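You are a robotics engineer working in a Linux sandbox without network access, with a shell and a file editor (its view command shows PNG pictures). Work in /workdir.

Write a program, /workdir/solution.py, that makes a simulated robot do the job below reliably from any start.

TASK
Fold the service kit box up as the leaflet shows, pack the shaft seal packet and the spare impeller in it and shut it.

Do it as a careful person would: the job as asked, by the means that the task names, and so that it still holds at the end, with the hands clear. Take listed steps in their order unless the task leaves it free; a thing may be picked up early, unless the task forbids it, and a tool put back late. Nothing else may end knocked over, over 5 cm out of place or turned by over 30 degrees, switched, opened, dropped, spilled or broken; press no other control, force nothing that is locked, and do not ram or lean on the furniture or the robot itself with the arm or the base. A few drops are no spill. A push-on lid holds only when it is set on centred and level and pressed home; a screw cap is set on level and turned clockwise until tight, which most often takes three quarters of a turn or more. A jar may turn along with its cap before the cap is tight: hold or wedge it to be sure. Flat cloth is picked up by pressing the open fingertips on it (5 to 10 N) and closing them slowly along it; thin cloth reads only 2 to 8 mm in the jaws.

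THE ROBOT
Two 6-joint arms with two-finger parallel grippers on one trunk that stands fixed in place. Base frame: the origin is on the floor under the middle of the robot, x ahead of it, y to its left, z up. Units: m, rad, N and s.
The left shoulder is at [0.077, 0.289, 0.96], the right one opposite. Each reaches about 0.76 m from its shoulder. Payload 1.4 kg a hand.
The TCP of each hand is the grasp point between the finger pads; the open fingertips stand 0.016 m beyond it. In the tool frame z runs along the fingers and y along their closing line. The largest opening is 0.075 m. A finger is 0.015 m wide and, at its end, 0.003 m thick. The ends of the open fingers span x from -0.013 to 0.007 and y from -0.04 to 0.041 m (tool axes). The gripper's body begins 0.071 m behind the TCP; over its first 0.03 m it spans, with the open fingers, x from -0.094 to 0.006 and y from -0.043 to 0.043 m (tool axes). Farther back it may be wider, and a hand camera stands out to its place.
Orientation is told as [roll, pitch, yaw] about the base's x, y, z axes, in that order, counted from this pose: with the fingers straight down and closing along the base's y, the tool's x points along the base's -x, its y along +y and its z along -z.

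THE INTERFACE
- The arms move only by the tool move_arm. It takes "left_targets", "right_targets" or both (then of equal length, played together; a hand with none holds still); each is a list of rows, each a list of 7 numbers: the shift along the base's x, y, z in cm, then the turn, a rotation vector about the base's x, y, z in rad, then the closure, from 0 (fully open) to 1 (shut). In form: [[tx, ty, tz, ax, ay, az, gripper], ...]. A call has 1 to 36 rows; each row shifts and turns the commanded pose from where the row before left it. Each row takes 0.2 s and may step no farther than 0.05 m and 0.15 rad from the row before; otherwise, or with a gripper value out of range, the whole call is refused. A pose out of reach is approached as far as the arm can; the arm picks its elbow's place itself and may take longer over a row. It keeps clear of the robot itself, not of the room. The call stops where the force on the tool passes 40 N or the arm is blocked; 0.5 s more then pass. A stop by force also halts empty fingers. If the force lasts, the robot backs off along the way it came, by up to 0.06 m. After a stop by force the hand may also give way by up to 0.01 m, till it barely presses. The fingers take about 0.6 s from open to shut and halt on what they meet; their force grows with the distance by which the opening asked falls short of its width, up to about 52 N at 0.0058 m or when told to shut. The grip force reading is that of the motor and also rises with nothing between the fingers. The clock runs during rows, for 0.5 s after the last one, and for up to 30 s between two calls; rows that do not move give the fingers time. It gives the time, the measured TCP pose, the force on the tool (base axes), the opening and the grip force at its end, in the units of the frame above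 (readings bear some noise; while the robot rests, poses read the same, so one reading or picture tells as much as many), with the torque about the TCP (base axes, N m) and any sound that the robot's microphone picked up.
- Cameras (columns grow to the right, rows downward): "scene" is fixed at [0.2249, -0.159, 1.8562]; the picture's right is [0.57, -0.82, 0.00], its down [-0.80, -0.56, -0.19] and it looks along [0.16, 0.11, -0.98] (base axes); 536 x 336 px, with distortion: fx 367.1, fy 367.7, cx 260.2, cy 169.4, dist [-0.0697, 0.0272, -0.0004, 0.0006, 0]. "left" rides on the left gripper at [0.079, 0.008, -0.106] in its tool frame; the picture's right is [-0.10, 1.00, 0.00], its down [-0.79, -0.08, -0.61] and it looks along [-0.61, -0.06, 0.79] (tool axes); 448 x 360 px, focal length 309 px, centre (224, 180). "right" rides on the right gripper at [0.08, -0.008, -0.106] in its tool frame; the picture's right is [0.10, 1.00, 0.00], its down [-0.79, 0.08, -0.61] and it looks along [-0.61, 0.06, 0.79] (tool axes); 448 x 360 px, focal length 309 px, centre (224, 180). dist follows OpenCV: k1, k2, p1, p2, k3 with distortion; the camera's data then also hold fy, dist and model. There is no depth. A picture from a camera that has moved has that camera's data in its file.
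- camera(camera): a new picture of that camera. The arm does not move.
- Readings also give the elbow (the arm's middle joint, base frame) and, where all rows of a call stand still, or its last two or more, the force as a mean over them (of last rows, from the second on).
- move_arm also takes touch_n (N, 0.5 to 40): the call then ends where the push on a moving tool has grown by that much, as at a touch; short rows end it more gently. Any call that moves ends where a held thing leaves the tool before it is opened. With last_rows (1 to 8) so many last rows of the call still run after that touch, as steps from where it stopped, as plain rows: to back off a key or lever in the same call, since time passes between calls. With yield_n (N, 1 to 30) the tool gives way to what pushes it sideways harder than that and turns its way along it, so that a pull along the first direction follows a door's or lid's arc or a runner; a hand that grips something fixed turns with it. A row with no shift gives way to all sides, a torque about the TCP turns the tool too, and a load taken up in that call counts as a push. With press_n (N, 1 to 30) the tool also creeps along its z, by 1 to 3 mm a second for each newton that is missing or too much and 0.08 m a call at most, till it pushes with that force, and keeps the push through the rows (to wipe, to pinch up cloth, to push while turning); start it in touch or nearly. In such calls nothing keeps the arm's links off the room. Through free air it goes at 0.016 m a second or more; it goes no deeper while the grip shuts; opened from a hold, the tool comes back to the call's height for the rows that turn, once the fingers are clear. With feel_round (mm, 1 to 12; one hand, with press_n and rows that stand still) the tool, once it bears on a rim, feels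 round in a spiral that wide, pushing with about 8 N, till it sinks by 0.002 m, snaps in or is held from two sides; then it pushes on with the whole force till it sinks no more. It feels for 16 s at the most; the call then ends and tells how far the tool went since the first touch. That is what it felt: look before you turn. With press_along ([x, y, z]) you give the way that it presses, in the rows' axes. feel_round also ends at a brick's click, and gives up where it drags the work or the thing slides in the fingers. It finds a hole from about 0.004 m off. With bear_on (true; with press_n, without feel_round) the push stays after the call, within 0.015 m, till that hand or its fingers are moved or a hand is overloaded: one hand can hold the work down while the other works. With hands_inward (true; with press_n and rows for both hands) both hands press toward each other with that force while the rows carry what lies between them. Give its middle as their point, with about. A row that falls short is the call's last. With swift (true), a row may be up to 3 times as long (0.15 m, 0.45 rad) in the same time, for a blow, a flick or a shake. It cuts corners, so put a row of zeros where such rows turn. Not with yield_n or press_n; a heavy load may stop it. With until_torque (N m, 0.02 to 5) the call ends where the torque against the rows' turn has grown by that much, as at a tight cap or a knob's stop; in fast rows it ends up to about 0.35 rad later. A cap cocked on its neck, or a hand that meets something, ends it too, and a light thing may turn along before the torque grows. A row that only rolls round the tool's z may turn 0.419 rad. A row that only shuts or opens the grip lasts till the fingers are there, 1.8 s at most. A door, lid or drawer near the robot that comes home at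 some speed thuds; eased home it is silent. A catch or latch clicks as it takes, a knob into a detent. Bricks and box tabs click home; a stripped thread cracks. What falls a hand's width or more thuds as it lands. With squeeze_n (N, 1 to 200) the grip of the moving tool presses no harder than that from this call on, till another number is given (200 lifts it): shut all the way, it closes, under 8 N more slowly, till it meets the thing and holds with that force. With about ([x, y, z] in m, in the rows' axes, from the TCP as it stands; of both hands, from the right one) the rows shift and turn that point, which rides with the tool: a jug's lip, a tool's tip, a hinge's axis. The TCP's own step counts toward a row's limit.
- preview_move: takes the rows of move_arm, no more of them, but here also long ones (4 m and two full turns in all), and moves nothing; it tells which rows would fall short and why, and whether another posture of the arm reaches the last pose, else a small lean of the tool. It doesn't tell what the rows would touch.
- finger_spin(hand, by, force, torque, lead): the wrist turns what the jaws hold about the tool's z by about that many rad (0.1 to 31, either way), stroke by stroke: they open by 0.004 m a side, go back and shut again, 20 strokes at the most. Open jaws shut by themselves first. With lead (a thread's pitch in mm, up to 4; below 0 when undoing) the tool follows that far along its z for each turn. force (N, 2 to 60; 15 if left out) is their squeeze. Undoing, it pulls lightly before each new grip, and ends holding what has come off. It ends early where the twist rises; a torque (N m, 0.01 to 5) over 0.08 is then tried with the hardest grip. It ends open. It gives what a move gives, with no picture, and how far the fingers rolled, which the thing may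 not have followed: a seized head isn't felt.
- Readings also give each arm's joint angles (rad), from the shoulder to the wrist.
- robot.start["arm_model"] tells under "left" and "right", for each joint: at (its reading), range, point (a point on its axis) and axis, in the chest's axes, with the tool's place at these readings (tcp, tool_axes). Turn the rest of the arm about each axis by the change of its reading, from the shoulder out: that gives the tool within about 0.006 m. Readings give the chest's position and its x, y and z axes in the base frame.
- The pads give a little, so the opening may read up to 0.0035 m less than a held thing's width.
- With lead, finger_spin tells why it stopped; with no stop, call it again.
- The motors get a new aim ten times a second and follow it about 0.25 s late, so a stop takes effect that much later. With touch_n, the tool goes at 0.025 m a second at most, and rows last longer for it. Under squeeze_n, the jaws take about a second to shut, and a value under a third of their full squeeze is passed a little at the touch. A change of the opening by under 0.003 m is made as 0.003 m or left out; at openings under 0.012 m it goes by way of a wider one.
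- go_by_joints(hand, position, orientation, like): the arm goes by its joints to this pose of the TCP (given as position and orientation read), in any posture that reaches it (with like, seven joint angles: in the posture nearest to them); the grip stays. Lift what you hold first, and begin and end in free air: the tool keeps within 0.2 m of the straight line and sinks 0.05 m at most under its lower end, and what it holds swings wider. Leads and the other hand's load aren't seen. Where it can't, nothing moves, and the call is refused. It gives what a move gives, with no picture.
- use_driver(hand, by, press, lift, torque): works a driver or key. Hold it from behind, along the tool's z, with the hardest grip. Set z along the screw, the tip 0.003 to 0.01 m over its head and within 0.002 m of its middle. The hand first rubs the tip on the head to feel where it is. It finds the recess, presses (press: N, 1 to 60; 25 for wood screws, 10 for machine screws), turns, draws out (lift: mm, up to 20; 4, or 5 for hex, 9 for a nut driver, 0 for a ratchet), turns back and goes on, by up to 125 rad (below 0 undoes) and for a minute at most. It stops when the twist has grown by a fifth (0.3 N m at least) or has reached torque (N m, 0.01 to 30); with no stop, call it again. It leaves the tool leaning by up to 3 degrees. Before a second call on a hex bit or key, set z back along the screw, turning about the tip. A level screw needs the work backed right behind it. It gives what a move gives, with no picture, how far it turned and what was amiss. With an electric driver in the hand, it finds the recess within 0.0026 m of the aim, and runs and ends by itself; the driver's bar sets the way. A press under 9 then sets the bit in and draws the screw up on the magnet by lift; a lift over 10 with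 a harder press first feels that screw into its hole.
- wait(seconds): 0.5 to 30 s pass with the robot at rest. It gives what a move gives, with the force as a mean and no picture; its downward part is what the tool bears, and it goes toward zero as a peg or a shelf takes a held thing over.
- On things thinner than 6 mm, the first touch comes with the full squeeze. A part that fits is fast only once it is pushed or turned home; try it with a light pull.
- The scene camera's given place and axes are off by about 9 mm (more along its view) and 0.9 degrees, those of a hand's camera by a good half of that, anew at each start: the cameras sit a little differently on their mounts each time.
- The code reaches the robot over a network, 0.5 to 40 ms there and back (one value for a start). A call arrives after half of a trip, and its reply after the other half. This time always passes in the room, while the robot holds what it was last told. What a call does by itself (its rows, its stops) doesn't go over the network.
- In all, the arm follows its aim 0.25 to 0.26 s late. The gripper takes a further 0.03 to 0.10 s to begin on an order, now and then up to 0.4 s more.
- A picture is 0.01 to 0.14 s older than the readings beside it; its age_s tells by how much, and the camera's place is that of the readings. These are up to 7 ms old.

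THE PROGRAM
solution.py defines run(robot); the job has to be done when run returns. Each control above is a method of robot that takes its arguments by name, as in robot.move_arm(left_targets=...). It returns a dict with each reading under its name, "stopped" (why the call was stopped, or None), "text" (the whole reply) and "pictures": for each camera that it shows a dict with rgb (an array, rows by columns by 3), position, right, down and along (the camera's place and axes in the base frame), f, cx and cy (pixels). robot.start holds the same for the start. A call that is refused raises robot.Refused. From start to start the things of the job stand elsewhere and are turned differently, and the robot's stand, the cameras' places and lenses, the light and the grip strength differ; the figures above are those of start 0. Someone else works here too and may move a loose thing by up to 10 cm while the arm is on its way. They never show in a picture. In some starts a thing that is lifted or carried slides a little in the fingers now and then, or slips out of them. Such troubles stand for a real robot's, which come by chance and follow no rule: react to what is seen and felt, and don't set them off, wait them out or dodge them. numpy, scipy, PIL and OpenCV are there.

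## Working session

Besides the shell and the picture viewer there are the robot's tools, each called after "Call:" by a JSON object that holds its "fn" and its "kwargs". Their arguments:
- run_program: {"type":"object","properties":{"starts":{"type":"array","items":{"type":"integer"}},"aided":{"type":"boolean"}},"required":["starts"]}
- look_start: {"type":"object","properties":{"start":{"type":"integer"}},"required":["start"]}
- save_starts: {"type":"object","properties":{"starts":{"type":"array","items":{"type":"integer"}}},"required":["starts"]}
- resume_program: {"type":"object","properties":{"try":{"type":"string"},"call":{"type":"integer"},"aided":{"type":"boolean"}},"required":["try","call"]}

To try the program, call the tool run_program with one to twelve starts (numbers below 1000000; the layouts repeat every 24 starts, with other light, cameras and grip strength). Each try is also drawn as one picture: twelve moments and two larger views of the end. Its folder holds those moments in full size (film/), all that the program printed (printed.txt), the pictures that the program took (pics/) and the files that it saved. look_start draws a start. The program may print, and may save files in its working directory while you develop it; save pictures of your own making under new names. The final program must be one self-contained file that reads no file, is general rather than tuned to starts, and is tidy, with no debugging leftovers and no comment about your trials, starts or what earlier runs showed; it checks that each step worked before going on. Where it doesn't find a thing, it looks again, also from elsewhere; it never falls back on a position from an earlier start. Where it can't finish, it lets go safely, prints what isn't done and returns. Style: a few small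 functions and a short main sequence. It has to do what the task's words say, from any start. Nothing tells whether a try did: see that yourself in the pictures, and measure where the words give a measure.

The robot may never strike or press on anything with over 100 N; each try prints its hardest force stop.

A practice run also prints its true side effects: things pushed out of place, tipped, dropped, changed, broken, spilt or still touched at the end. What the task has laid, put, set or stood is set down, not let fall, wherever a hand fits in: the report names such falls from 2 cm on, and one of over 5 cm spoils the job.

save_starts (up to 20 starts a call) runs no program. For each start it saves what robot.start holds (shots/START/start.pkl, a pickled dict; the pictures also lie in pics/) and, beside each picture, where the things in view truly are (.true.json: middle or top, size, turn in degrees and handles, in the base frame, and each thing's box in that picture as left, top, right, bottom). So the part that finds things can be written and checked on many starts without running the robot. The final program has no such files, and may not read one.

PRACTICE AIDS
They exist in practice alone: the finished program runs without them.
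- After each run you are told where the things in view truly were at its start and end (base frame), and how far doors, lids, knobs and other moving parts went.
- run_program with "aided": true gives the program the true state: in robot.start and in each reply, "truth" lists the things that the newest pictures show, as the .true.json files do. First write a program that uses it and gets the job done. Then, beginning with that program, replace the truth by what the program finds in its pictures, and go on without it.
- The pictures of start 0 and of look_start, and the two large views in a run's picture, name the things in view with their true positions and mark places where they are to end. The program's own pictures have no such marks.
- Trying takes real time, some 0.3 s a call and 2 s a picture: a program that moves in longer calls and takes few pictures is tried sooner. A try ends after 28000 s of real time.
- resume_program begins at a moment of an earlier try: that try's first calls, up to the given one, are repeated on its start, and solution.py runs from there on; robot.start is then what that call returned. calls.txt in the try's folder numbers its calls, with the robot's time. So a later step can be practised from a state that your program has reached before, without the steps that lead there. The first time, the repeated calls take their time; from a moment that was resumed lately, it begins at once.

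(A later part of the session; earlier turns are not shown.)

```bash
cd /workdir/dev; cat p4.py
```

```text
from p3 import *

# ---------------------------------------------------------------- the packet and the impeller

LEANS = np.arange(-10, 46, 5)
PACKED = {"packet": vec(29, 3, CARD), "impeller": vec(-43, 3, CARD)}
BERTH = {"packet": ((-14, -55), (76, 66)), "impeller": ((-77, -55), (77, 66))}
RADIUS = {"packet": 43, "impeller": 27}
# how far beyond its middle a fingertip goes down to draw an item: the impeller is too smooth unless its hub is hooked
HOOK = {"packet": 0, "impeller": 20}

# a hand, its place over the table, and how far its fingers lean ahead
VANTAGES = [("right", 350, -170, -5), ("right", 450, -170, 22), ("left", 450, 80, 22), ("right", 440, -40, 0),
            ("right", 500, -300, 15), ("left", 380, 150, 0)]


def see_item(rig, item, camera, within):
    """Look for an item round its last known place, and tell whether it was seen.

    The scene camera is the less exact, so it overrules that place only if the item has clearly moved.
    """
    overview, far, known = rig.overview(camera), camera == "scene", rig.items[item][0]
    allowed = ~grown(~rig.table | rig.leaflet | far & rig.box_cells(overview.eye), 2) & (GRID[..., 0] < 860)
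    place, yaw, agrees = overview.find_item(item, known, allowed, within, far)
    print("see", item, camera, place[:2], yaw, round(agrees, 2))
    seen = agrees > (0.65 if far else 0.45)
    if seen and np.linalg.norm((place - known)[:2]) >= 22 * far:
        rig.items[item] = place, yaw
    return seen


def look_down(rig, name, x, y, lean):
    """Take a hand to where its camera has a wide view of the table."""
    hover(rig, name, rig.local(vec(x, y, 920)), rig.axes.T @ leaning(0, lean) @ upright(180))


def look_around(rig, see):
    """Try each hand's camera from several places, till one sees what is wanted."""
    for name, *vantage in VANTAGES:
        look_down(rig, name, *vantage)
        seen = see(name)
        withdraw(rig, name)
        if seen:
            return True
    return False


def find_item(rig, item, from_above=True):
    withdraw(rig, *HANDS)
    if from_above and see_item(rig, item, "scene", 1000):
        return
    if not look_around(rig, lambda name: see_item(rig, item, name, 1000)):
        raise Stuck(f"the {item} is not to be seen")


def item_place(rig, item):
    return rig.local(rig.items[item][0]) * [1, 1, 0]


def other_cells(rig, item):
    """The cells that the other item covers."""
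    return silhouette([hull for n, pose in rig.items.items() if n != item for hull in item_hulls(n, *pose)])


def obstacles(rig, item):
    """Points of the raised card and of the other item's top, in the box frame."""
    return np.r_[raised_card(rig), rig.local(GRID[other_cells(rig, item)][::2]) * [1, 1, 0] + 16 * Z]


def grasp_paths(rig, item, name, places, sides):
    """For each place, camera side and lean: the fingertips' place, the tool axes, and a score for going down there."""
    axes = np.array([[leaning(side, -lean) @ upright(side) for lean in LEANS] for side in sides])
    tips = places[:, None, None] + 7 * axes[..., 2] / -axes[..., 2:, 2] + (7 + 6 * np.abs(axes[..., 2:, 0])) * Z
    axes = np.broadcast_to(axes, tips.shape + (3,))
    score = rate(rig, name, tips[..., None, :] + [0 * Z, 70 * Z], np.stack([axes] * 2, -3), np.zeros((2, 3)))[0]
    things = obstacles(rig, item)
    room = np.array([clearance(things, t, a, 66) for t, a in zip(tips, axes)])
    return tips, axes, score - np.abs(LEANS - 10) / 150 - np.maximum(1.5 - room / 4, 0)


def pick_paths(rig, item, name):
    yaw = rig.items[item][1] - rig.belief.x[3]
    sides = (yaw, yaw + 180) if item == "packet" else range(0, 360, 15)
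    return grasp_paths(rig, item, name, item_place(rig, item)[None], sides)


def plan_carry(rig, item, goals, goal_sides, goal_cost):
    """The best hand, and its poses for picking up and for setting down, which share one lean."""
    best = (-np.inf,)
    for name in HANDS:
        *pick, first = pick_paths(rig, item, name)
        first = rig.vary(first)
        *put, second = grasp_paths(rig, item, name, goals, goal_sides)
        second = second - np.reshape(goal_cost, (-1, 1, 1))
        for k in range(len(LEANS)):
            i, j = (np.unravel_index(s[..., k].argmax(), s.shape[:2]) + (k,) for s in (first, second))
            score = min(first[i], second[j]) + 0.1 * (first[i] + second[j])
            if score > best[0]:
                best = score, name, [a[i] for a in pick], [a[j] for a in put]
    return best


def pick_up(rig, item, name, tip, axes):
    """Close the jaws on the item with the fingertips down on the table, and lift it a little."""
    rig.to(name, tip + 28 * Z, axes)
    rig.to(name, tip, force=-1.5 * Z, speed=40)
    rig.stay(name)
    rig.play()
    rig.debug("down", name)
    if rig.at(name)[0][2] > tip[2] + 9:
        raise Stuck(f"a finger came down on the {item}")
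    rig.to(name, force=0 * Z)
    rig.jaws(name, 0)
    rig.play(squeeze_n=20)
    rig.debug("gripped", name)
    if abs(rig.arms[name].opening - SIZES[item][1]) > 9:
        raise Stuck(f"the {item} is not in the jaws")
    rig.to(name, tip + 25 * Z)


def set_down(rig, item, name, tip, axes):
    """Lower the item till it bears, and let go. Tells whether it got all the way down."""
    rig.to(name, tip + 30 * Z, axes)
    rig.stay(name)
    rig.play()
    if rig.at(name)[0][2] < tip[2] + 38:
        rig.to(name, tip + 12 * Z)
        rig.to(name, tip, force=-2.5 * Z, speed=25)
        rig.stay(name, 2)
        rig.play()
    rig.debug("set", name)
    if abs(rig.arms[name].opening - SIZES[item][1]) > 9:
        raise Stuck(f"the {item} has slipped out")
    down = rig.at(name)[0][2] < tip[2] + 10
    rig.to(name, force=0 * Z)
    if down:
        rig.jaws(name, 66)
    rig.to(name, tip + (80 if down else 120) * Z)
    rig.play()
    return down


def close_in(rig, item, *goal):
    """Bring a hand over the item, going by its own camera. Returns the plan for carrying it, or None."""
    misses = 0
    for _ in range(6):
        score, name, (tip, axes), put = plan_carry(rig, item, *goal)
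        print("carry", item, name, round(score, 2), tip, axes[:, 2] * 10, put[0], put[1][:, 0] * 10)
        if score < 0.1:
            return None
        rig.arms[name].point, over = TIP, tip + 20 * Z - 50 * axes[:, 2]
        if np.linalg.norm(rig.at(name)[0] - over) < 16 and np.linalg.norm(logm(rig.at(name)[1] @ axes.T)) < 0.4:
            return name, (tip, axes), put
        withdraw(rig, other(name))
        hover(rig, name, over, axes)
        if not see_item(rig, item, name, 130):
            find_item(rig, item, from_above=misses % 2 == 0)
            misses += 1
    raise Stuck(f"the {item} could not be closed in on")


def carry(rig, item, goals, goal_sides, goal_cost=0):
    """Take an item to the best of the goals, low over the table. Tells whether any could be reached."""
    plan = close_in(rig, item, goals, goal_sides, goal_cost)
    if not plan:
        return False
    name, (tip, axes), (goal, put) = plan
    pick_up(rig, item, name, tip, axes)
    whence = rig.arms[name].pose()
    way, things = np.linspace(tip, goal, 30), obstacles(rig, item)
    heights = np.clip(25 + np.max(things[:, 2] * (cdist(way[:, :2], things[:, :2]) < 85), 1), 25, 77)
    rise = max(np.argmax(heights > 25) - 1, 0)
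    rig.to(name, way[rise] + 25 * Z, speed=100)
    rig.to(name, way[rise] + heights.max() * Z)
    hover(rig, name, goal + heights.max() * Z, put, width=0)
    for _ in range(3):
        if np.linalg.norm(goal) < SIDE:
            rig.look(name)
            rig.to(name, goal + 73 * Z, put)
        rig.debug("carried", name)
        if set_down(rig, item, name, goal, put):
            rig.items[item] = rig.origin + rig.axes @ (goal * [1, 1, 0]), rig.items[item][1] + logm(put @ axes.T)[2] / DEG
            return True
    tip, axes = rig.local(whence[0]), rig.axes.T @ whence[1]
    hover(rig, name, tip + 73 * Z, axes, width=0)
    set_down(rig, item, name, tip, axes)
    raise Stuck(f"the {item} could not be set down")


def plan_draw(rig, item):
    """The best hand, its tool axes, where its lower fingertip goes down from the item's middle, and the way to draw."""
    room = distance_to(~rig.table | rig.leaflet | rig.box_cells() | other_cells(rig, item))
    card, place, home = rig.belief.outline()[::3], rig.items[item][0], rig.arms["right"].shoulder
    best = (-np.inf,)
    for name, roll, lean, toward, far in product(HANDS, (90, -90), range(38, 69, 6), range(-60, 61, 15), range(50, 211, 40)):
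        way, radial = bearing(place - home) + toward, bearing(place - rig.arms[name].shoulder)
        path = place - np.linspace(0.3, 1, 6)[:, None] * far * heading(way)
        axes = rig.axes.T @ leaning(radial, lean) @ upright(radial + roll)
        touch = HOOK[item] * heading(radial) @ rig.axes + SIZES[item] * Z
        tips = rig.local(np.array([place, path[-1]])) + touch + axes @ (TIP - finger(-Z, axes, OPEN))
        score, balls = rate(rig, name, np.linspace(*tips, 4), np.array([axes] * 4), np.array([-5 * Z] * 4))
        gap = min((cdist(balls[:4].reshape(-1, 3), card).min(1) - np.tile(RADII, 4)).min() + 35, lookup(room, path).min())
        score -= lean / 100 + far / 1000 + HOOK[item] * ((way - radial) / 130) ** 2 + max(50 - gap, 0) / 5
        score -= max(np.linalg.norm((path[-1] - home)[:2]) - 515, 0) / 80
        if score > best[0]:
            best = score, name, axes, touch, -far * heading(way) @ rig.axes
    return best


def draw_in(rig, item):
    """Press a fingertip on an item that is too far off to be gripped, and draw it nearer."""
    score, name, axes, touch, shift = plan_draw(rig, item)
    print("draw", item, name, round(score, 2), shift, round(np.arccos(-axes[2, 2]) / DEG))
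    if score < -2.5:
        return
    rig.arms[name].point = finger(-Z, axes, OPEN)
    rig.travel(name, item_place(rig, item) + 75 * Z + 0.2 * shift, axes, width=OPEN)
    rig.stay(name)
    rig.play()
    before = item_place(rig, item)
    if see_item(rig, item, name, 130) and np.linalg.norm(item_place(rig, item) - before) < 35:
        top = item_place(rig, item) + touch
        rig.to(name, top + 25 * Z)
        rig.to(name, top, speed=30)
        rig.to(name, force=-5 * Z)
        rig.to(name, force=2 * unit(shift) - 5 * Z)
        rig.to(name, top + shift, speed=40)
        rig.to(name, force=-5 * Z)
        rig.play()
        rig.debug("drawn", name)
    withdraw(rig, name)
    find_item(rig, item)


def free_spots(rig, item, way, later):
    """The best places to leave an item: within easy reach, out of the way, and if possible of the way later on."""
    def short(cells, margin):
        return np.maximum(margin - distance_to(cells), 0)

    reach = np.linalg.norm((GRID - rig.arms["right"].shoulder)[..., :2], axis=2)
    crowded = (short(~rig.table, 48) + short(other_cells(rig, item), 72)
               + short(rig.leaflet | rig.box_cells() | way, RADIUS[item] + 30))
    cost = (np.interp(reach, (250, 350, 480, 595, 700), (2, 0, 0, 0.5, 8)) + crowded / 15
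            + short(rig.leaflet | later, RADIUS[item] + 35) / 45 + np.linalg.norm(GRID - rig.items[item][0], axis=2) / 1500)
    return GRID[::4, ::4].reshape(-1, 3)[np.argsort(cost[::4, ::4], None)[:4]]


def put_aside(rig, item, way=False, later=False):
    """Take an item to a free spot. If the right hand can't grip it, move the one that crowds it or draw it nearer."""
    withdraw(rig, *HANDS)
    for neighbour in set(rig.items) - {item}:
        see_item(rig, neighbour, "scene", 1000)
    apart = {n: np.linalg.norm((place - rig.items[item][0])[:2]) for n, (place, _) in rig.items.items()}
    movable = [n for n in sorted(apart, key=apart.get) if apart[n] < 88 and pick_paths(rig, n, "right")[2].max() > 0.2]
    if movable:
        spots = free_spots(rig, movable[0], way, later)
        if np.linalg.norm((spots[0] - rig.items[movable[0]][0])[:2]) > 18:
            carry(rig, movable[0], rig.local(spots) * [1, 1, 0], range(0, 360, 15), np.arange(len(spots)) / 10)
    else:
        draw_in(rig, item)
    withdraw(rig, *HANDS)
    find_box_again(rig)


def find_in_box(rig, item, overview):
    """The item's place and yaw if it shows on the box's floor, else None."""
    floor = (np.abs(rig.local(GRID)[..., :2]) < (SIDE, END)).all(-1)
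    place, yaw, agrees = overview.find_item(item, rig.origin, floor, 80)
    print("inside", item, rig.local(place), round(agrees, 2), round(yaw - rig.belief.x[3]))
    return (place, yaw) if agrees > 0.35 else None


def lies_in_box(rig, item):
    name = peer(rig, PACKED[item] + 112 * Z, 20, (0, 150, 180, 210))
    picture = rig.picture(name)
    rig.belief.loosen(3, 1)
    rig.look(name, picture)
    pose = find_in_box(rig, item, rig.overview(name, picture))
    withdraw(rig, name, other(name))
    rig.items[item] = pose or rig.items[item]
    return pose is not None


def in_the_way(rig, item):
    """Whether an item in the box lies where the lid's wings and flap, the back wall or the other item are to go."""
    corners, (least, most) = rig.local(item_hulls(item, *rig.items[item])[0])[:, :2], BERTH[item]
    return np.any((corners < least) | (corners > most))


def pack(rig, item):
    """Set an item down at its place in the box, and once more if it has slid off that place."""
    inside = rig.retries and lies_in_box(rig, item)
    for _ in range(6):
        if inside and (rig.retries > 4 or not in_the_way(rig, item)):
            break
        if carry(rig, item, PACKED[item][None], (0, 180)):
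            inside = lies_in_box(rig, item)
        elif not inside:
            put_aside(rig, item, silhouette(item_hulls(item, *rig.items[item])))
    if not inside:
        raise Stuck(f"the {item} is not in the box")
    del rig.items[item]
```

```bash
cd /workdir/dev; cat p5.py; cat p6.py
```

```text
from p4 import *

# ---------------------------------------------------------------- the lid

FLAP_TORQUE = 190.0


def lift_lid(rig):
    """Take the lid by its raised flap and lift it, with the back wall, far enough for a finger to get behind it."""
    def route(slide, side, lean, backs=(0, 0, 30, 56)):
        stations = []
        for k, back in enumerate(backs):
            flap = np.clip(rig.belief.angle("flap"), 66, 76) + np.interp(back, (0, 56), (5, -10))
            R, t = panel_frame(rig, "flap", back=back, flap=flap)
            stations.append(Station(R @ vec(slide, FLAP + 22, CARD / 2) + t, jaws_across(Y, side, lean, back + flap - 90),
                                    0 if k else 66, TIP, None, min(back / 12, 1.3) * turn(X, back) @ Z))
        return stations

    choices = list(product((-35, 0, 35), (0, 180), range(-24, 25, 6)))
    name, choice = team_up(rig, choices, route, [(lean / 35) ** 2 + abs(slide) / 300 for slide, _, lean in choices],
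                           grips(rig, ("side+", "side-"), 8, {"back": 60}, {"back": 80}, {"back": 95}))
    first, *stations = route(*choice, np.r_[0, 2:57:6])
    rig.to(name, first.place - 30 * first.axes[:, 2], first.axes, width=first.opening)
    rig.to(name, first.place)
    rig.play()
    if not nip(rig, name):
        raise Stuck("the lid's flap was missed")
    for s in stations:
        rig.to(name, s.place, s.axes, s.force)
    rig.stay(name, 25)
    rig.play()
    rig.debug("held", name)
    back_off(rig, name, stations[5:])
    rig.jaws(name, 50)
    rig.to(name, stations[5].place + 50 * Z + 20 * Y)
    rig.play()
    rig.debug("lifted", name)
    rig.belief.expect("back", 20, 8)
    return name


def on_lid(rig, back, lid, radius, push, slide, axes):
    """The shut fingers on the lid's outer face, some way from its crease; they slide toward it as they push."""
    R, t = panel_frame(rig, "lid", back=back, lid=lid)
    place = R @ vec(slide, LID + radius, 0) + t
    if back + lid < 90:
        place = R @ vec(slide, FLAP, 0) + t - (FLAP - LID - radius) * Z
    return Station(place, axes, SHUT, TIP + 4 * np.sign(-axes[1, 1]) * Y, None, push * R @ (Z - 0.45 * (radius > 40) * Y))


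def on_wall(side, slide, axes, force=0.0):
    """The shut fingers against the front wall (-1) or the back wall (1)."""
    return Station(vec(slide, side * (END + CARD / 2), 43), axes, SHUT, TIP - 4 * side * np.sign(axes[1, 1]) * Y,
                   -side * Y, -side * force * Y)


def on_flap(rig, lid, flap, torque, slide, axes):
    """One finger on the flap's outer face, with the force that bends both it and the lid; the other is over the lid."""
    rest = rig.belief.angle("flap")
    flap = max(flap, rest + 3)
    R, t = panel_frame(rig, "flap", back=90, lid=lid, flap=flap)
    across = FLAP_TORQUE / 28 * min((flap - rest) / (0.575 * rest + 13), 1)
    along = (torque - across * (28 + 143 * np.cos(flap * DEG))) / (143 * np.sin(flap * DEG))
    return Station(R @ vec(slide, FLAP + 29, 0) + t, axes, 40, finger(-Y, axes, 41), None, R @ vec(0, along, across))


def push_back_up(rig, name):
    """While the other hand still holds the box, push the back wall upright and hold it till its crease has set."""
    def route(slide, side, lean, tilt, backs=(30, 60, 90)):
        stations = [on_lid(rig, back, 0, 125, 0, slide, jaws_across(Y, side, lean, tilt)) for back in backs]
        return [s._replace(force=1.3 * turn(X, back - 20) @ Z) for s, back in zip(stations, backs)]

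    choice = best_route(rig, name, list(product((-35, 0, 35), (0, 180), range(-24, 25, 6), (-20, -27))), route)
    stations = route(*choice, np.r_[rig.belief.angle("back") - 2:90:7, 90])
    stations.append(stations[-1]._replace(place=stations[-1].place - 12 * Y))
    rig.arms[name].point = stations[0].point
    rig.travel(name, stations[0].place + 90 * Z + 40 * Y, stations[0].axes, SHUT)
    rig.to(name, stations[0].place + 30 * Y)
    sweep(rig, {name: slack_start(stations)}, 30)
    back_off(rig, name, stations[3:])
    rig.to(name, stations[3].place + 70 * Z)
    withdraw(rig, name, other(name))
    rig.belief.expect("back", 42, 6)


def best_route(rig, name, choices, route):
    routes = [route(*choice) for choice in choices]
    score = rate(rig, name, np.array([[s.place for s in r] for r in routes]), np.array([[s.axes for s in r] for r in routes]),
                 np.array([s.force for s in routes[0]]), SHUT)[0] - [(c[2] / 35) ** 2 + abs(c[0]) / 300 for c in choices]
    print(name, round(score.max(), 2), choices[score.argmax()])
    return choices[score.argmax()]


# the angles of the back wall and the lid, how far from the lid's crease the finger pushes, and how hard
LOWER = [(42, 0, 125, 0), (54, 0, 125, 0.1), (64, 0, 125, 0.45), (74, 0, 125, 0.8), (83, 0, 125, 1.1), (90, 0, 125, 1.3),
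         (90, 5, 112, 1.4), (90, 12, 98, 2), (90, 20, 85, 2.7), (90, 28, 73, 3.15), (90, 36, 63, 3.65), (90, 43, 55, 4.2),
         (90, 48, 50, 4.6), (90, 54, 44, 5.2)]
# the same for a lid that has been down before and keeps its crease
LOWER_AGAIN = [(44, 50, 8, 0), (54, 50, 8, 0.5), (63, 50, 8, 1.5), (72, 50, 8, 2.5), (80, 50, 8, 3.5), (86, 50, 8, 4.2),
               (90, 50, 8, 4.6), (90, 51, 20, 4.4), (90, 53, 32, 4), (90, 55, 42, 3.6), (90, 56, 46, 3.6), (90, 57, 46, 3.6)]
# the angles of the lid and its flap, and the torque that the lid's crease puts up
TUCK = [(42, 54, 0), (53, 56, 0), (60, 62, 150), (60, 70, 200), (60, 78, 200), (61, 86, 205), (62, 94, 230), (63, 101, 250),
        (65, 105, 250), (69, 105, 250), (73, 103, 250), (77, 101, 250)]


def tuck_lid(rig):
    """One hand brings the lid down from behind and then backs the box, while the other tucks the flap in.

    Returns the height to which the lid's front could be pressed.
    """
    lowering = LOWER if rig.belief.angle("lid") < 25 else LOWER_AGAIN

    def rear_route(slide, side, lean, steps=[lowering[k] for k in (0, 5, 9, -1)]):
        axes = jaws_across(Y, side, lean, -27)
        return [on_lid(rig, *step, slide, axes) for step in steps] + [on_wall(1, slide, axes, 7)]

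    def front_route(slide, side, lean, steps=[TUCK[k] for k in (0, 8, -1)]):
        axes = jaws_across(-Y, side, lean, -30)
        return [on_wall(-1, slide, axes)] + [on_flap(rig, *step, slide, axes) for step in steps]

    rear, front = sorted(HANDS, key=lambda name: -rig.local(rig.arms[name].shoulder)[1])
    choices = list(product((-20, 0, 20), (0, 180), range(-24, 25, 6)))
    pushing, tucking = best_route(rig, rear, choices, rear_route), best_route(rig, front, choices, front_route)
    stop, start = front_route(*tucking)[0], rear_route(*pushing)[0]
    approach(rig, front, stop.place + 70 * Z - 30 * Y, stop.axes)
    approach(rig, rear, start.place + 90 * Z + 45 * Y, start.axes)
    (stop, *tuck), (*lower, backing) = front_route(*tucking, TUCK), rear_route(*pushing, lowering)
    for name, s, behind in ((front, stop, -18 * Y), (rear, lower[0], 35 * Y)):
        rig.jaws(name, SHUT)
        rig.arms[name].point = s.point
        rig.to(name, s.place + behind)
    rig.play()
    sweep(rig, {rear: lower[:12], front: [stop._replace(force=-0.6 * (s.force @ Y) * Y) for s in lower[:12]]}, 0)
    rig.to(front, stop.place - 35 * Y, force=0 * Z)
    rig.to(front, vec(tucking[0], -115, 165))
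    rig.play()
    sweep(rig, {rear: (lower[11:] + lower[-1:] * 4)[:5], front: tuck[:1] * 3 + tuck[1:3]}, 0)
    round_corner = [backing._replace(place=backing.place + offset, normal=None, force=0 * Z)
                    for offset in (vec(0, -25, 45), vec(0, 30, 40), vec(0, 30, 0), vec(0, 10, 0))]
    sweep(rig, {rear: round_corner + [backing._replace(force=-(s.force[1] + 0.5) * Y) for s in tuck[2:]],
                front: tuck[2:3] * 4 + tuck[2:]}, 0)
    rig.debug("tucked", front)
    rig.arms[front].point = finger(Y, stop.axes, 41)
    level = jaws_across(-Y, *tucking[1:], 3)
    rig.to(front, R=level, force=-5 * Z, width=56)
    rig.to(rear, force=-1.5 * Y)
    rig.play(may_slip=True)
    rig.debug("shifted", front)
    rig.arms[front].point = finger(Y, level, 57)
    rig.to(front, vec(tucking[0], -35, 55), force=-7 * Z, speed=20)
    rig.to(front, force=-13 * Z)
    rig.stay(front, 40)
    rig.play(may_slip=True)
    rig.debug("pressed", front)
    height = rig.at(front)[0][2]
    rig.to(rear, backing.place + 20 * Y, force=0 * Z)
    withdraw(rig, rear, front)
    return height


def lid_angle(rig):
    """The slope of the lid as seen from the side, 90 being level; 0 if the packet shows from above."""
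    if find_in_box(rig, "packet", rig.overview("scene")):
        return 0
    for panel in ("back", "lid", "flap", "wing+", "wing-"):
        rig.belief.expect(panel, 90, 2)
    return review(rig, "lid") + rig.belief.angle("back") - 90


def press_lid(rig):
    """Press on the lid's front, and return the height to which it goes."""
    holds = pins(rig, np.array([vec(x, -35, 60) for x in (-30, 0, 30)]), opening=SHUT)
    scores = np.array([rate(rig, name, holds.tips[:, None], holds.axes[:, None], -HOLD * Z[None])[0] for name in HANDS])
    hand, j = np.unravel_index(scores.argmax(), scores.shape)
    take_hold(rig, HANDS[hand], holds, j)
    rig.stay(HANDS[hand], 30)
    rig.play()
    height = rig.at(HANDS[hand])[0][2]
    withdraw(rig, HANDS[hand])
    return height


def shut_lid(rig):
    height = tuck_lid(rig)
    for _ in range(3):
        angle = lid_angle(rig)
        if angle > 85 and height < 58:
            return
        if angle < 65:
            for panel, rest in (("back", 47), ("lid", 45), ("flap", 78)):
                rig.belief.expect(panel, rest, 8)
            raise Stuck("the lid has sprung open")
        height = press_lid(rig)
    raise Stuck("the lid does not go right down")
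from p5 import *
from contextlib import suppress

# ---------------------------------------------------------------- the job


def map_table(rig, overview):
    box = rig.box_cells(overview.eye)
    table = overview.find_table(box)
    rig.table, rig.leaflet = filled(table | ~grown(~box, 12)), overview.find_leaflet(box, table | box)
    if rig.leaflet.any():
        rig.leaflet_distance = distance_to(rig.leaflet) - distance_to(~rig.leaflet)
        toward = GRID[rig.leaflet] - rig.belief.origin
        rig.leaflet_lean = 0.4 * unit(toward[np.linalg.norm(toward, axis=1).argmin()] * [1, 1, 0])


def see_blank(rig, overview):
    """Search all the table for the flat blank, and tell whether it was seen."""
    place, yaw, _ = overview.find_box(vec(420, 100, TABLE), range(-180, 180, 4), rig.belief.angles, 400)
    place, yaw, agrees = overview.find_box(place, yaw + np.arange(-4, 4.1), rig.belief.angles, 30)
    if agrees > 0.7:
        rig.belief.place_box(place, yaw)
        rig.use_box_frame()
    return agrees > 0.7


def survey(rig):
    """Find the blank, learn the errors of both arms and of the scene camera on it, map the table and find the items."""
    before = rig.robot.start["pictures"]["scene"]
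    withdraw(rig, *HANDS)
    picture, hidden = rig.picture("scene"), rig.hidden_at_start
    picture = dict(picture, rgb=np.where(hidden[..., None], picture["rgb"], before["rgb"]))
    from_above = see_blank(rig, rig.overview("scene", picture, hidden))
    if not from_above and not look_around(rig, lambda name: see_blank(rig, rig.overview(name))):
        raise Stuck("the blank is not to be seen")
    place = rig.belief.origin
    map_table(rig, rig.overview("scene", picture, hidden))
    for name in HANDS:
        calibrate(rig, name)
        withdraw(rig, name)
    rig.scene_shift = rig.scene_shift + from_above * (rig.belief.origin - place) * [1, 1, 0]
    map_table(rig, rig.overview("scene", picture, hidden))
    look_down(rig, *VANTAGES[0])
    rig.table = filled(rig.table | rig.overview("right").find_table(rig.table))
    rig.table_depth = distance_to(~rig.table) - distance_to(rig.table)
    rig.items = {item: (vec(900, 0, TABLE), 0) for item in SIZES}
    for item in SIZES:
        find_item(rig, item)


# Where the arms can do each step: poses of the box (x, y, yaw) that span such a region, the handiest first.
# Then the points of the box that need the table under them, with the margin that each wants.
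BAYS = {
    "sides": ([(405, 70, 62), (400, 0, 60), (385, 160, 55), (455, 130, 75), (430, 20, 74), (360, 50, 58), (420, 170, 64)],
              [(-149, 0, 35), (149, 0, 35), (0, 50, 60)]),
    "ear-": ([(405, 70, 55), (400, -70, 25), (400, 60, 28), (500, -40, 30), (385, 160, 55), (440, 110, 68), (380, 0, 62)],
             [(0, 20, 60)]),
    "ear+": ([(375, -10, 12), (345, -60, 30), (345, 50, 12), (350, 85, -5), (400, -60, 15), (400, 35, -5), (425, -20, -5)],
             [(0, 20, 60), (0, 160, 40)]),
    "front": ([(412, 60, 27), (350, -50, 30), (360, 130, 20), (420, 130, 30), (470, 50, 20), (450, -50, 0), (370, 90, 0)],
              [(0, -195, 35), (-45, -72, 20), (0, 20, 60)]),
    "back ear+": ([(412, 60, 27), (360, -40, 30), (370, 130, 10), (435, 50, 25), (430, 135, 25), (400, 130, 42)],
                  [(0, 20, 60)]),
    "flap": ([(412, 60, 27), (405, -60, 25), (405, 95, 28), (420, 110, 40), (500, -50, 22), (490, 50, 28), (420, -60, 40)],
             [(0, 326, 35), (0, 200, 60), (0, 0, 50)]),
    "wing-": ([(485, 0, 39), (440, -80, 42), (445, 110, 45), (480, 130, 55), (560, -50, 29), (560, 10, 36), (510, -70, 32)],
              [(-136, 215, 35), (0, 0, 50)]),
    "wing+": ([(485, 0, 39), (434, -70, 25), (434, 35, 25), (470, 35, 38), (525, -30, 40), (500, 40, 41), (445, -10, 12)],
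              [(0, 215, 60), (0, 0, 50)]),
    "back": ([(422, 48, 8), (400, 130, 5), (455, 50, 8), (450, 130, 20), (440, -30, 0), (360, -40, 7), (435, 85, 15),
              (365, -60, 0)],
             [(-86, 0, 15), (0, 0, 60)]),
    "lid": ([(415, 30, 12), (360, -60, 25), (360, 85, 15), (420, 70, 25), (460, -10, 10), (440, -60, 0), (400, 40, 0),
             (440, 55, 8)],
            [(-60, -60, 15), (0, 0, 60)]),
}
ROLLED = np.array([90 * (n.startswith(("side", "front")) or n in ("top", "inner")) for n in NAMES])


def best_pose(rig, bay, now, angles):
    """The pose in a bay where the box is well borne and clear of the leaflet; the present one if it will do."""
    corners, supports = (np.array(part, float) for part in BAYS[bay])
    poses = np.random.default_rng(0).dirichlet(np.full(len(corners), 0.2), 1500) @ corners
    outside = np.linalg.norm((poses - now) / POSE_SCALE, axis=1).min() > 1
    poses = np.r_[[now], poses]

    def placed(points):
        return poses[:, None] * [1, 1, 0] + points @ expm(poses[:, 2:] * DEG * Z).swapaxes(1, 2)

    overhang = np.maximum(supports[:, 2] - lookup(rig.table_depth, placed(supports * [1, 1, 0])), 0).sum(1)
    leaflet = lookup(rig.leaflet_distance, placed(box_outline(0 * Z, 0, angles)[::8]), 999).min(1)
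    cost = overhang / 12 + (np.maximum(70 - leaflet, 0) / 30) ** 2 + np.linalg.norm((poses - corners[0]) / POSE_SCALE, axis=1) / 15
    cost[0] += 99 if outside else -0.9
    return poses[cost.argmin()]


def swept(start, goal, angles):
    """The cells that the box passes over between two poses."""
    return silhouette([hull for x, y, yaw in np.linspace(start, goal, 8) for hull in box_hulls(vec(x, y, TABLE), yaw, angles)])


def room_needed(rig, first):
    """The part of the table that the box will need from one bay on."""
    cells, now, bays = rig.box_cells(), rig.belief.pose, list(BAYS)
    for k in range(bays.index(first), len(bays)):
        angles = ROLLED * (k > bays.index("front"))
        before, now = now, best_pose(rig, bays[k], now, angles)
        cells |= swept(before, now, angles)
    return cells


def clear_way(rig, way, bay):
    """Put aside any item that lies in the way, unless it is in the box."""
    for item in rig.items:
        for _ in range(4):
            see_item(rig, item, "scene", 1000)
            gap = lookup(distance_to(way), rig.items[item][0][None])
            if gap > RADIUS[item] + 14 or np.linalg.norm(item_place(rig, item)) < 75:
                break
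            put_aside(rig, item, way, room_needed(rig, bay))


def bring_box(rig, bay):
    """Move the box to where the arms can do the next step."""
    for _ in range(8):
        now = rig.belief.pose
        goal = best_pose(rig, bay, now, rig.belief.angles)
        if np.linalg.norm((goal - now) / POSE_SCALE) < 1:
            return
        print("bring", bay, now, goal)
        clear_way(rig, swept(now, goal, rig.belief.angles), bay)
        walls = [wall for wall in ("side+", "side-") if rig.belief.angle(wall) > 75]
        if walls:
            slide_box(rig, goal, grips(rig, walls))
        else:
            drag_blank(rig, now + (goal - now) / max(1, np.linalg.norm((goal - now) / vec(130, 130, 28))))
    raise Stuck("the box could not be brought within reach")


def make_room(rig):
    clear_way(rig, room_needed(rig, "sides"), "sides")


def fold_side(rig, panel):
    fold_flap(rig, panel, pins(rig, BASE_PLACES, {panel: 152}), 152, 82)


def lid_pins(rig, places, state):
    """Holds with a fingertip well out on the lid, but short of its flap."""
    holds = pins(rig, places, state)
    foremost = holds.tips[:, 1] + OPEN / 2 * np.abs(holds.axes[:, 1, 1])
    return holds._replace(cost=holds.cost + np.maximum(190 - foremost, 0) / 40 + np.maximum(foremost - 252, 0) / 10)


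def fold_wing(rig, panel):
    if panel == "wing-":
        holds = lid_pins(rig, LID_PLACES + 20 * X, {panel: 138})
    else:
        holds = pins(rig, WING_HOLDS, {panel: 138}, opening=SHUT)
    fold_flap(rig, panel, holds, 152, 84)


def turn_ear(rig, m, n):
    panel = ("front" if n < 0 else "back") + " ear" + "+-"[m < 0]
    fold_ear(rig, m, n, grips(rig) if (m, n) == (1, 1) else pins(rig, np.r_[BASE_PLACES[::2], LID_PLACES], {panel: 141}))


def fold_front(rig):
    fold_flap(rig, "front", pins(rig, FRONT_HOLDS), 92, 22)


def fold_inner(rig):
    if rig.clicks < 2:
        if rig.retries:
            fold_front(rig)
        roll_front(rig, pins(rig, FRONT_HOLDS))
    rig.belief.loosen(3, 1)
    for panel in np.array(NAMES)[ROLLED > 0]:
        rig.belief.expect(panel, 90, 1.5)


def fold_lid_flap(rig):
    fold_flap(rig, "flap", lid_pins(rig, LID_PLACES, {"flap": 135}), 135, 60)


def raise_back(rig):
    if rig.retries:
        rig.belief.expect("lid", rig.belief.angle("lid"), 20)
    if not rig.retries or review(rig, "back") < 32:
        push_back_up(rig, lift_lid(rig))
    if review(rig, "back") < 30:
        raise Stuck("the back wall does not stay up")


STEPS = [
    ("find the blank and the items", None, survey),
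    ("make room on the table", None, make_room),
    ("fold the left side wall up", "sides", fold_side, "side-"),
    ("fold the right side wall up", "sides", fold_side, "side+"),
    ("turn the left front ear in", "ear-", turn_ear, -1, -1),
    ("turn the right front ear in", "ear+", turn_ear, 1, -1),
    ("fold the front wall up", "front", fold_front),
    ("roll the inner wall in till its tabs click", "front", fold_inner),
    ("turn the right back ear in", "back ear+", turn_ear, 1, 1),
    ("turn the left back ear in", "flap", turn_ear, -1, 1),
    ("fold the lid's flap", "flap", fold_lid_flap),
    ("fold the lid's left wing", "wing-", fold_wing, "wing-"),
    ("fold the lid's right wing", "wing+", fold_wing, "wing+"),
    ("fold the back wall up", "back", raise_back),
    ("pack the seal packet", "lid", pack, "packet"),
    ("pack the impeller", "lid", pack, "impeller"),
    ("shut the lid", "lid", shut_lid),
]


def let_go(rig):
    """Stop whatever was going on and take both hands away, the higher one first unless the other is in its way."""
    for name, arm in rig.arms.items():
        arm.rewind(arm.done)
        rig.to(name, force=0 * Z)
    for name in 2 * sorted(HANDS, key=lambda name: -rig.at(name)[0][2]):
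        with suppress(Stuck):
            withdraw(rig, name)


def attempt(rig, bay, step, *arguments):
    """Do a step; after a setback let go, look at the box again and try in another way."""
    for rig.retries in range(10):
        try:
            rig.jolts = 0
            if rig.retries:
                let_go(rig)
            if rig.retries and rig.table is not None:
                find_box_again(rig)
            if bay:
                bring_box(rig, bay)
            return step(rig, *arguments)
        except Stuck as trouble:
            setback = trouble
            rig.debug(f"SETBACK {trouble}", "left")
    raise setback


def run(robot):
    rig = Rig(robot)
    for k, (_, *step) in enumerate(STEPS):
        try:
            attempt(rig, *step)
        except Stuck as trouble:
            let_go(rig)
            print(f"Not done, as {trouble}: " + "; ".join(title for title, *_ in STEPS[k:]))
            return
```

```bash
cd /workdir/dev; cat t61.py; python t61.py wm 130 | head -120
```

```text
"sweeps of a panel: true angle and radial place of the finger at the late stations"
import sys,re,glob,numpy as np
tag={'wm':('flap','w-',-82,45.5),'wp':('wm','w+',82,45.5),'sm':('room','s-',-86.5,53.5),'sp':('sm','s+',86.5,53.5)}[sys.argv[1]]
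for b in sys.argv[2:]:
  for f in sorted(glob.glob(f'/workdir/runs/{b}_*/log.txt')):
    s=open(f).read()
    if '== '+tag[0] not in s: continue
    s=s.split('== '+tag[0]+' ')[1].split('\n== ')[0]; ang=0; out=[]; k=0
    for l in s.split('\n'):
        m=re.search(re.escape(tag[1])+r'=(-?\d+)',l.split('| est')[0])
        if m: ang=int(m[1])
        if 'released' in l: k=0; out.append(f'[r{ang}')
        m=re.search(r'swept.*?\].*?\] [lr]:(-?\d+),(-?\d+),(-?\d+)',l)
        if m:
            k+=1; r=np.hypot(int(m[1])-tag[2],int(m[3]))
            if k in(5,7,9,11,12,13,14,15): out.append(f'{ang}/{tag[3]-r:.0f}')
        m=re.search(r'measure '+'(wing|side)'+r'[-+] (\d+)',l)
        if m and out and out[-1][-1]!=']': out.append(f'={m[2]}]')
    print(f.split('/')[3],*out[:32])
130_start1218 [r11 48/4 84/4 88/11 90/20 85/26 67/42 67/42 67/42 =47] [r49 58/5 80/7 94/10 111/12 122/13 139/13 139/13 139/13 =90] [r94 94/-145 94/-127 94/-120 94/-109 94/-103 94/-94 94/-94 94/-94 =90]
130_start1219 [r12 60/6 83/7 80/15 76/26 71/31 67/43 67/44 67/44 =43] [r44 55/7 82/8 92/11 112/14 121/14 134/14 137/14 137/14 =90] [r94 94/-143 94/-128 94/-123 94/-110 94/-103 94/-96 94/-96 94/-96 =90]
130_start1220 [r11 57/4 83/5 84/14 72/28 70/34 67/43 67/44 67/44 =43] [r44 58/6 83/7 97/8 116/10 126/10 137/11 137/11 137/11 =95] [r92 92/-141 92/-130 92/-125 92/-113 92/-102 92/-94 92/-94 92/-94 =90]
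130_start1221 [r10 52/5 82/6 88/12 88/21 86/26 67/42 67/43 67/43 =47] [r48 57/5 82/7 94/11 102/17 112/18 134/19 134/19 135/19 =90] [r89 89/-146 89/-128 89/-120 89/-107 89/-102 89/-94 89/-94 89/-94 =90]
130_start1222 [r10 48/4 86/4 82/14 72/27 72/31 67/42 67/43 67/43 =43] [r44 58/3 82/7 86/15 81/24 71/31 67/43 67/43 67/43 =46] [r47 57/6 84/5 87/12 87/21 76/31 67/42 67/42 67/42 =48] [r49 59/5
130_start1223 [r16 55/8 78/8 90/10 113/12 123/12 137/14 141/14 141/14 =90] [r91 91/-144 91/-129 91/-119 91/-111 91/-101 91/-92 91/-92 91/-92 =86]
130_start1224 [r7 48/2 93/2 94/11 75/26 69/32 67/42 67/42 67/42 =50] [r51 56/4 80/8 98/9 115/10 123/11 140/12 140/12 140/12 =90] [r94 94/-145 94/-129 94/-122 94/-106 94/-100 94/-93 94/-93 94/-93 =90]
130_start1226 [r50 50/6 80/9 99/9 114/11 124/11 133/12 133/12 133/12 =90] [r92 92/-145 92/-128 92/-120 92/-110 92/-104 92/-93 92/-94 92/-93 =89]
130_start1228 [r12 63/6 76/7 84/12 110/13 121/13 139/14 139/14 139/14 =90] [r91 91/-145 91/-128 91/-121 91/-109 91/-101 91/-90 91/-90 91/-90 =89]
130_start1231 [r8 52/3 92/1 100/11 74/29 69/36 65/43 65/43 65/43 =52] [r52 54/4 83/7 102/9 119/10 129/9 139/12 139/12 139/12 =89] [r99 99/-144 99/-127 99/-121 99/-106 99/-99 99/-94 99/-94 99/-94 =90]
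130_start1235 [r16 54/6 75/8 86/12 99/15 119/16 137/16 141/16 141/16 =86] [r94 94/-130 94/-135 94/-127 94/-117 94/-102 94/-92 94/-92 94/-92 =89]
130_start1240 [r24 58/10 64/11 85/14 109/14 119/15 137/16 137/16 139/16 =90] [r88 88/-144 88/-128 88/-121 88/-108 88/-100 88/-95 88/-95 88/-95 =90]
```

```bash
cd /workdir/dev; cat sol_test.py; cat sol_full.py; cat sb.sh; ls ../runs | tail -30
```

```text
import sys; sys.path.insert(0,'/workdir/dev')
from sol_full import *
import p4,p6,os
K=int(os.getcwd().split('start')[-1]) if 'start' in os.getcwd() else 0
_carry=p4.carry; done=set()
def carry2(rig,item,goals,*a):
    if np.linalg.norm(goals[0])<60 and item not in done and K%3==(item=='impeller'):
        r=_carry(rig,item,goals+(17 if item=='packet' else -15)*X,*a)
        if r: done.add(item); print('TEST off place')
        return r
    return _carry(rig,item,goals,*a)
p4.carry=carry2
if K%3==2:
    def low(rig):
        fold_flap(rig,"flap",lid_pins(rig,LID_PLACES,{"flap":135}),104,40); print('TEST low flap')
    STEPS[10]=STEPS[10][:2]+(low,)
    ALL[10]=mk('flap',STEPS[10])
import sys; sys.path.insert(0,'/workdir/dev')
from p6 import *
from devkit import *
def dbg(g,tag,h=''):
    if tag.startswith(SNAP): g.picture(h)
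    if not tag.startswith(QUIET): show(g,tag,h[:1])
QUIET=("bear",)
SNAP=("none",)
Rig.debug=dbg
_look=Rig.look
def lk(g,h,*a,**k):
    o=g.belief.pose; s=_look(g,h,*a,**k); print('look',h,round(s,2),g.belief.pose-o); return s
Rig.look=lk
TAGS='surv room sm sp em ep front roll bp bm flap wm wp back pk pi shut'.split()
def mk(tag,step):
    def f(g): attempt(g,*step[1:])
    f.__name__=tag; globals()[tag+'_']=f; return f
ALL=[mk(t,s) for t,s in zip(TAGS,STEPS)]
def run(robot): staged(robot,Rig,ALL)
#!/bin/bash
# setbacks of a batch
for d in /workdir/runs/$1_*; do echo "--- $(basename $d): $(grep -o '== [a-z]*' $d/log.txt | tail -1)"; grep -E 'SETBACK|Error|   ! ' $d/log.txt | grep -v "heard: click" | sed 's/ l:.*//' | cut -c1-${2:-170} | head -${3:-12}; done
126_start1204
126_start1205
126_start1206
126_start1207
126_start1208
126_start1209
126_start1210
126_start1211
127_start1201
127_start1211
127_start1212
127_start1213
127_start1214
127_start1215
127_start1216
127_start1217
128_start1201
129_start1201
130_start1218
130_start1219
130_start1220
130_start1221
130_start1222
130_start1223
130_start1224
130_start1226
130_start1228
130_start1231
130_start1235
130_start1240
```

```bash
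cd /workdir/dev; python t61.py wm 127 126 125 2>/dev/null| cut -c1-200 | head -30; awk '/== flap/{f=1} /== wm/{f=0} f' ../runs/130_start1218/log.txt | grep -E 'swept|released|lifted|share' | cut -c1-220 | head -40; echo; awk '/== bm/{f=1} /== flap/{f=0} f' ../runs/130_start1218/log.txt | grep -E 'swept|released|lifted|share|held|measure' | cut -c1-220 | head -40
```

```text
127_start1201 [r6 48/2 93/1 82/17 95/20 114/20 133/19 141/7 76/-19 =59] [r58 61/4 83/9 107/9 120/11 130/11 139/12 139/12 141/12 =89] [r94 94/-142 94/-133 94/-126 94/-111 94/-102 94/-95 94/-95 94/-95 =
127_start1211 [r9 48/5 88/6 102/9 111/15 112/19 135/20 137/19 144/1 =57] [r58 58/5 84/11 106/10 122/10 130/11 140/12 142/12 142/12 =90] [r95 95/-144 95/-129 95/-118 95/-109 95/-103 95/-95 95/-95 95/-9
127_start1212 [r10 50/5 86/5 96/11 109/14 122/15 137/15 137/14 142/6 =90] [r95 95/-144 95/-127 95/-121 95/-107 95/-101 95/-94 95/-94 95/-94 =90]
127_start1213 [r9 61/5 82/6 92/11 114/14 124/15 139/15 139/14 140/12 =90] [r91 91/-145 91/-128 91/-120 91/-105 91/-99 91/-94 91/-94 91/-94 =90]
127_start1214 [r10 51/5 85/5 92/11 105/14 120/15 135/15 139/15 141/11 =90] [r92 92/-144 92/-129 92/-121 92/-109 92/-104 92/-95 92/-95 92/-95 =89]
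127_start1215 [r8 52/3 80/3 87/14 108/15 121/15 135/16 136/16 140/4 =90] [r94 94/-145 94/-128 94/-121 94/-107 94/-99 94/-91 94/-91 94/-91 =90]
127_start1216 [r20 64/10 74/11 88/11 118/13 128/14 141/15 144/6 99/-4 =57] [r60 60/4 84/10 108/8 124/9 129/11 141/12 141/12 143/12 =90] [r96 96/-146 96/-128 96/-120 96/-107 96/-100 96/-95 96/-95 96/-9
127_start1217 [r13 63/7 74/7 78/16 99/17 118/17 139/11 129/-6 72/-19 =56] [r57 59/5 80/12 103/10 119/11 126/12 139/13 141/12 141/12 =90] [r96 96/-144 96/-129 96/-121 96/-109 96/-102 96/-95 96/-95 96/-
share 1.86 right (-20, 0, -6, -28) hold [ 80.  220.    4.2] [-1.5  1.5 -9.8] [-6.9  6.9  2.1]
409 lifted 42 14 r:-121,194,16 P9,-2,3 w74.9 g0 w-=15
share 1.8 right (-8, 0, -12, -28) hold [ 80.  220.    4.2] [-1.5  1.5 -9.8] [-6.9  6.9  2.1]
425 lifted 42 10 r:-118,204,20 P9,-1,1 w74.9 g0 w-=25
428 released r:-140,207,3 P0,0,-1 w74.9 g0 w-=11
429 swept [-125.   207.     3.2] [0. 0. 0.] r:-131,207,3 P1,0,-1 w74.9 g0
430 swept [-122.5  207.     9.9] [0.  0.  0.1] r:-122,208,9 P5,-0,1 w74.9 g0 w-=13
431 swept [-118.6  207.    17.1] [0.1 0.  0.2] r:-119,207,16 P6,-0,1 w74.9 g0 w-=24
432 swept [-113.7  207.    25. ] [0.2 0.  0.3] r:-115,207,25 P6,-0,1 w74.9 g0 w-=36
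433 swept [-107.7  207.    31.5] [ 0.4 -0.   0.3] r:-109,207,31 P5,-0,1 w74.9 g0 w-=48
434 swept [-100.5  207.    34. ] [-0.1 -0.1 -0.5] r:-95,208,40 P5,1,-1 w67.3 g2 w-=70
435 swept [-92.2 207.   35.2] [-0.8 -0.1 -1.2] r:-84,207,41 P4,1,-2 w56.2 g2 w-=84
436 swept [-85.3 207.   35.1] [-1.  -0.1 -1.4] r:-83,207,37 P3,0,-2 w42.6 g2 w-=87
437 swept [-79.5 207.   35.2] [-0.9 -0.  -1.4] r:-81,207,34 P4,0,-3 w31.5 g1 w-=88
438 swept [-73.5 207.   35. ] [-0.3  0.  -1.6] r:-81,206,31 P5,1,-5 w26.2 g1 w-=90
439 swept [-67.4 207.   34. ] [ 0.3  0.1 -2.1] r:-81,206,25 P6,1,-5 w26.2 g2
440 swept [-61.3 207.   31.9] [ 1.   0.2 -2.8] r:-83,206,19 P7,1,-6 w26.2 g2 w-=85
441 swept [-55.9 207.   28.3] [ 0.9  0.7 -2.7] r:-82,202,3 P4,-1,-2 w26.2 g2 w-=67
442 swept [-55.9 207.   28.3] [ 0.8  1.2 -2.6] r:-82,202,3 P4,-0,-1 w26.2 g2
443 swept [-55.9 207.   28.3] [ 0.7  1.6 -2.4] r:-82,202,3 P4,0,-2 w26.2 g2
share 2.04 right (4, 0, -18, -28) hold [ 80.  220.    4.2] [-1.5  1.5 -9.8] [-6.9  6.9  2.1]
484 released r:-140,219,4 P0,1,-1 w74.9 g0
485 swept [-125.   219.     3.9] [0. 0. 0.] r:-125,220,4 P0,-0,0 w74.9 g0
486 swept [-122.5  219.    10.5] [-0.  0. -0.] r:-122,219,11 P0,0,0 w74.9 g0
487 swept [-118.6  219.    17.7] [0.1 0.  0.1] r:-118,218,16 P-0,0,0 w74.9 g0
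488 swept [-113.7  219.    25.6] [-0.  0.  0.] r:-112,219,26 P0,0,0 w74.9 g0
489 swept [-107.7  219.    32.1] [-0.2 -0.  -0. ] r:-106,219,33 P1,-0,0 w74.9 g0 w-=58
490 swept [-100.5  219.    34.6] [-0.5 -0.  -0.3] r:-97,219,37 P2,0,-0 w68.8 g0 w-=68
491 swept [-92.2 219.   35.8] [-0.9 -0.  -0.7] r:-88,219,38 P2,1,-2 w54.7 g2 w-=80
492 swept [-85.3 219.   35.7] [-1.1 -0.  -1. ] r:-82,219,38 P3,1,-2 w43.7 g1 w-=88
493 swept [-79.5 219.   35.8] [-1.1  0.  -1. ] r:-80,218,35 P3,0,-2 w29.6 g1 w-=94
494 swept [-73.5 219.   35.6] [-0.8  0.1 -1.1] r:-78,218,35 P5,1,-4 w25.8 g1 w-=98
495 swept [-67.4 219.   34.6] [-0.6  0.2 -1.3] r:-72,218,32 P4,1,-5 w25.8 g0 w-=111
496 swept [-61.3 219.   32.5] [-0.4  0.2 -1.5] r:-67,218,29 P4,1,-5 w25.8 g0 w-=122
497 swept [-55.9 219.   28.9] [-0.4  0.3 -1.4] r:-60,218,24 P3,0,-4 w25.8 g0 w-=139
498 swept [-55.9 219.   28.9] [-0.5  0.4 -1.3] r:-60,218,24 P2,0,-4 w25.8 g0
499 swept [-55.9 219.   28.9] [-0.5  0.5 -1.2] r:-60,218,24 P2,0,-4 w25.8 g0

share 1.39 left (0, 180, 6, -28) hold [-40.  165.    6.5] [ 4.2  4.2 -8.1] [-5.7 -5.7 -5.9]
368 lifted 44 -4 l:2,302,31 P-0,-9,-5 w74.9 g1 fl=42
370 released l:-0,329,2 P-0,0,-2 w74.9 g0 fl=20
371 swept [  0.  314.4   2.6] [0. 0. 0.] l:2,314,2 P-0,-0,-2 w74.9 g0
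372 swept [  0.  311.8   8.7] [ 0.   0.2 -0.5] l:3,306,11 P-0,-4,-1 w74.9 g1 fl=32
373 swept [  0.  307.7  16.4] [ 0.   0.5 -0.9] l:3,301,18 P-0,-4,-1 w74.9 g0 fl=43
374 swept [  0.  302.5  24.7] [ 0.   0.8 -1.2] l:3,296,24 P-0,-3,1 w74.9 g1 fl=53
375 swept [  0.  295.9  30.8] [-0.2  1.3 -0.9] l:2,290,29 P0,-3,2 w74.9 g1 fl=62
376 swept [  0.  288.2  33.1] [-0.4  1.7 -1. ] l:2,284,33 P-0,-2,0 w63.8 g1 fl=72
377 swept [  0.  279.1  33.9] [-0.6  1.9 -1.1] l:2,277,35 P-0,-2,-0 w52.8 g2 fl=79
378 swept [  0.  272.9  33.8] [-0.8  1.7 -1.1] l:2,275,34 P-1,-3,-0 w41.4 g1
379 swept [  0.  266.8  33.7] [-0.9  1.3 -1.3] l:1,271,33 P-1,-4,-2 w27.7 g1 fl=89
380 swept [  0.  260.4  33.3] [-0.9  0.9 -1.5] l:0,267,31 P-1,-4,-2 w25.1 g1 fl=100
381 swept [  0.  254.   31.5] [-0.9  0.7 -1.7] l:0,259,28 P-0,-3,-1 w25.1 g1 fl=118
382 swept [  0.  247.8  28.4] [-0.9  0.6 -1.8] l:0,253,25 P-1,-4,-5 w25.1 g0 fl=132
383 swept [  0.  247.8  28.4] [-0.9  0.6 -1.8] l:0,253,25 P-1,-4,-5 w25.1 g0
384 swept [  0.  247.8  28.4] [-0.9  0.5 -1.9] l:0,253,25 P-1,-4,-4 w25.1 g1
385 held l:-0,253,24 P-1,-4,-4 w25.1 g0
measure flap 78
```

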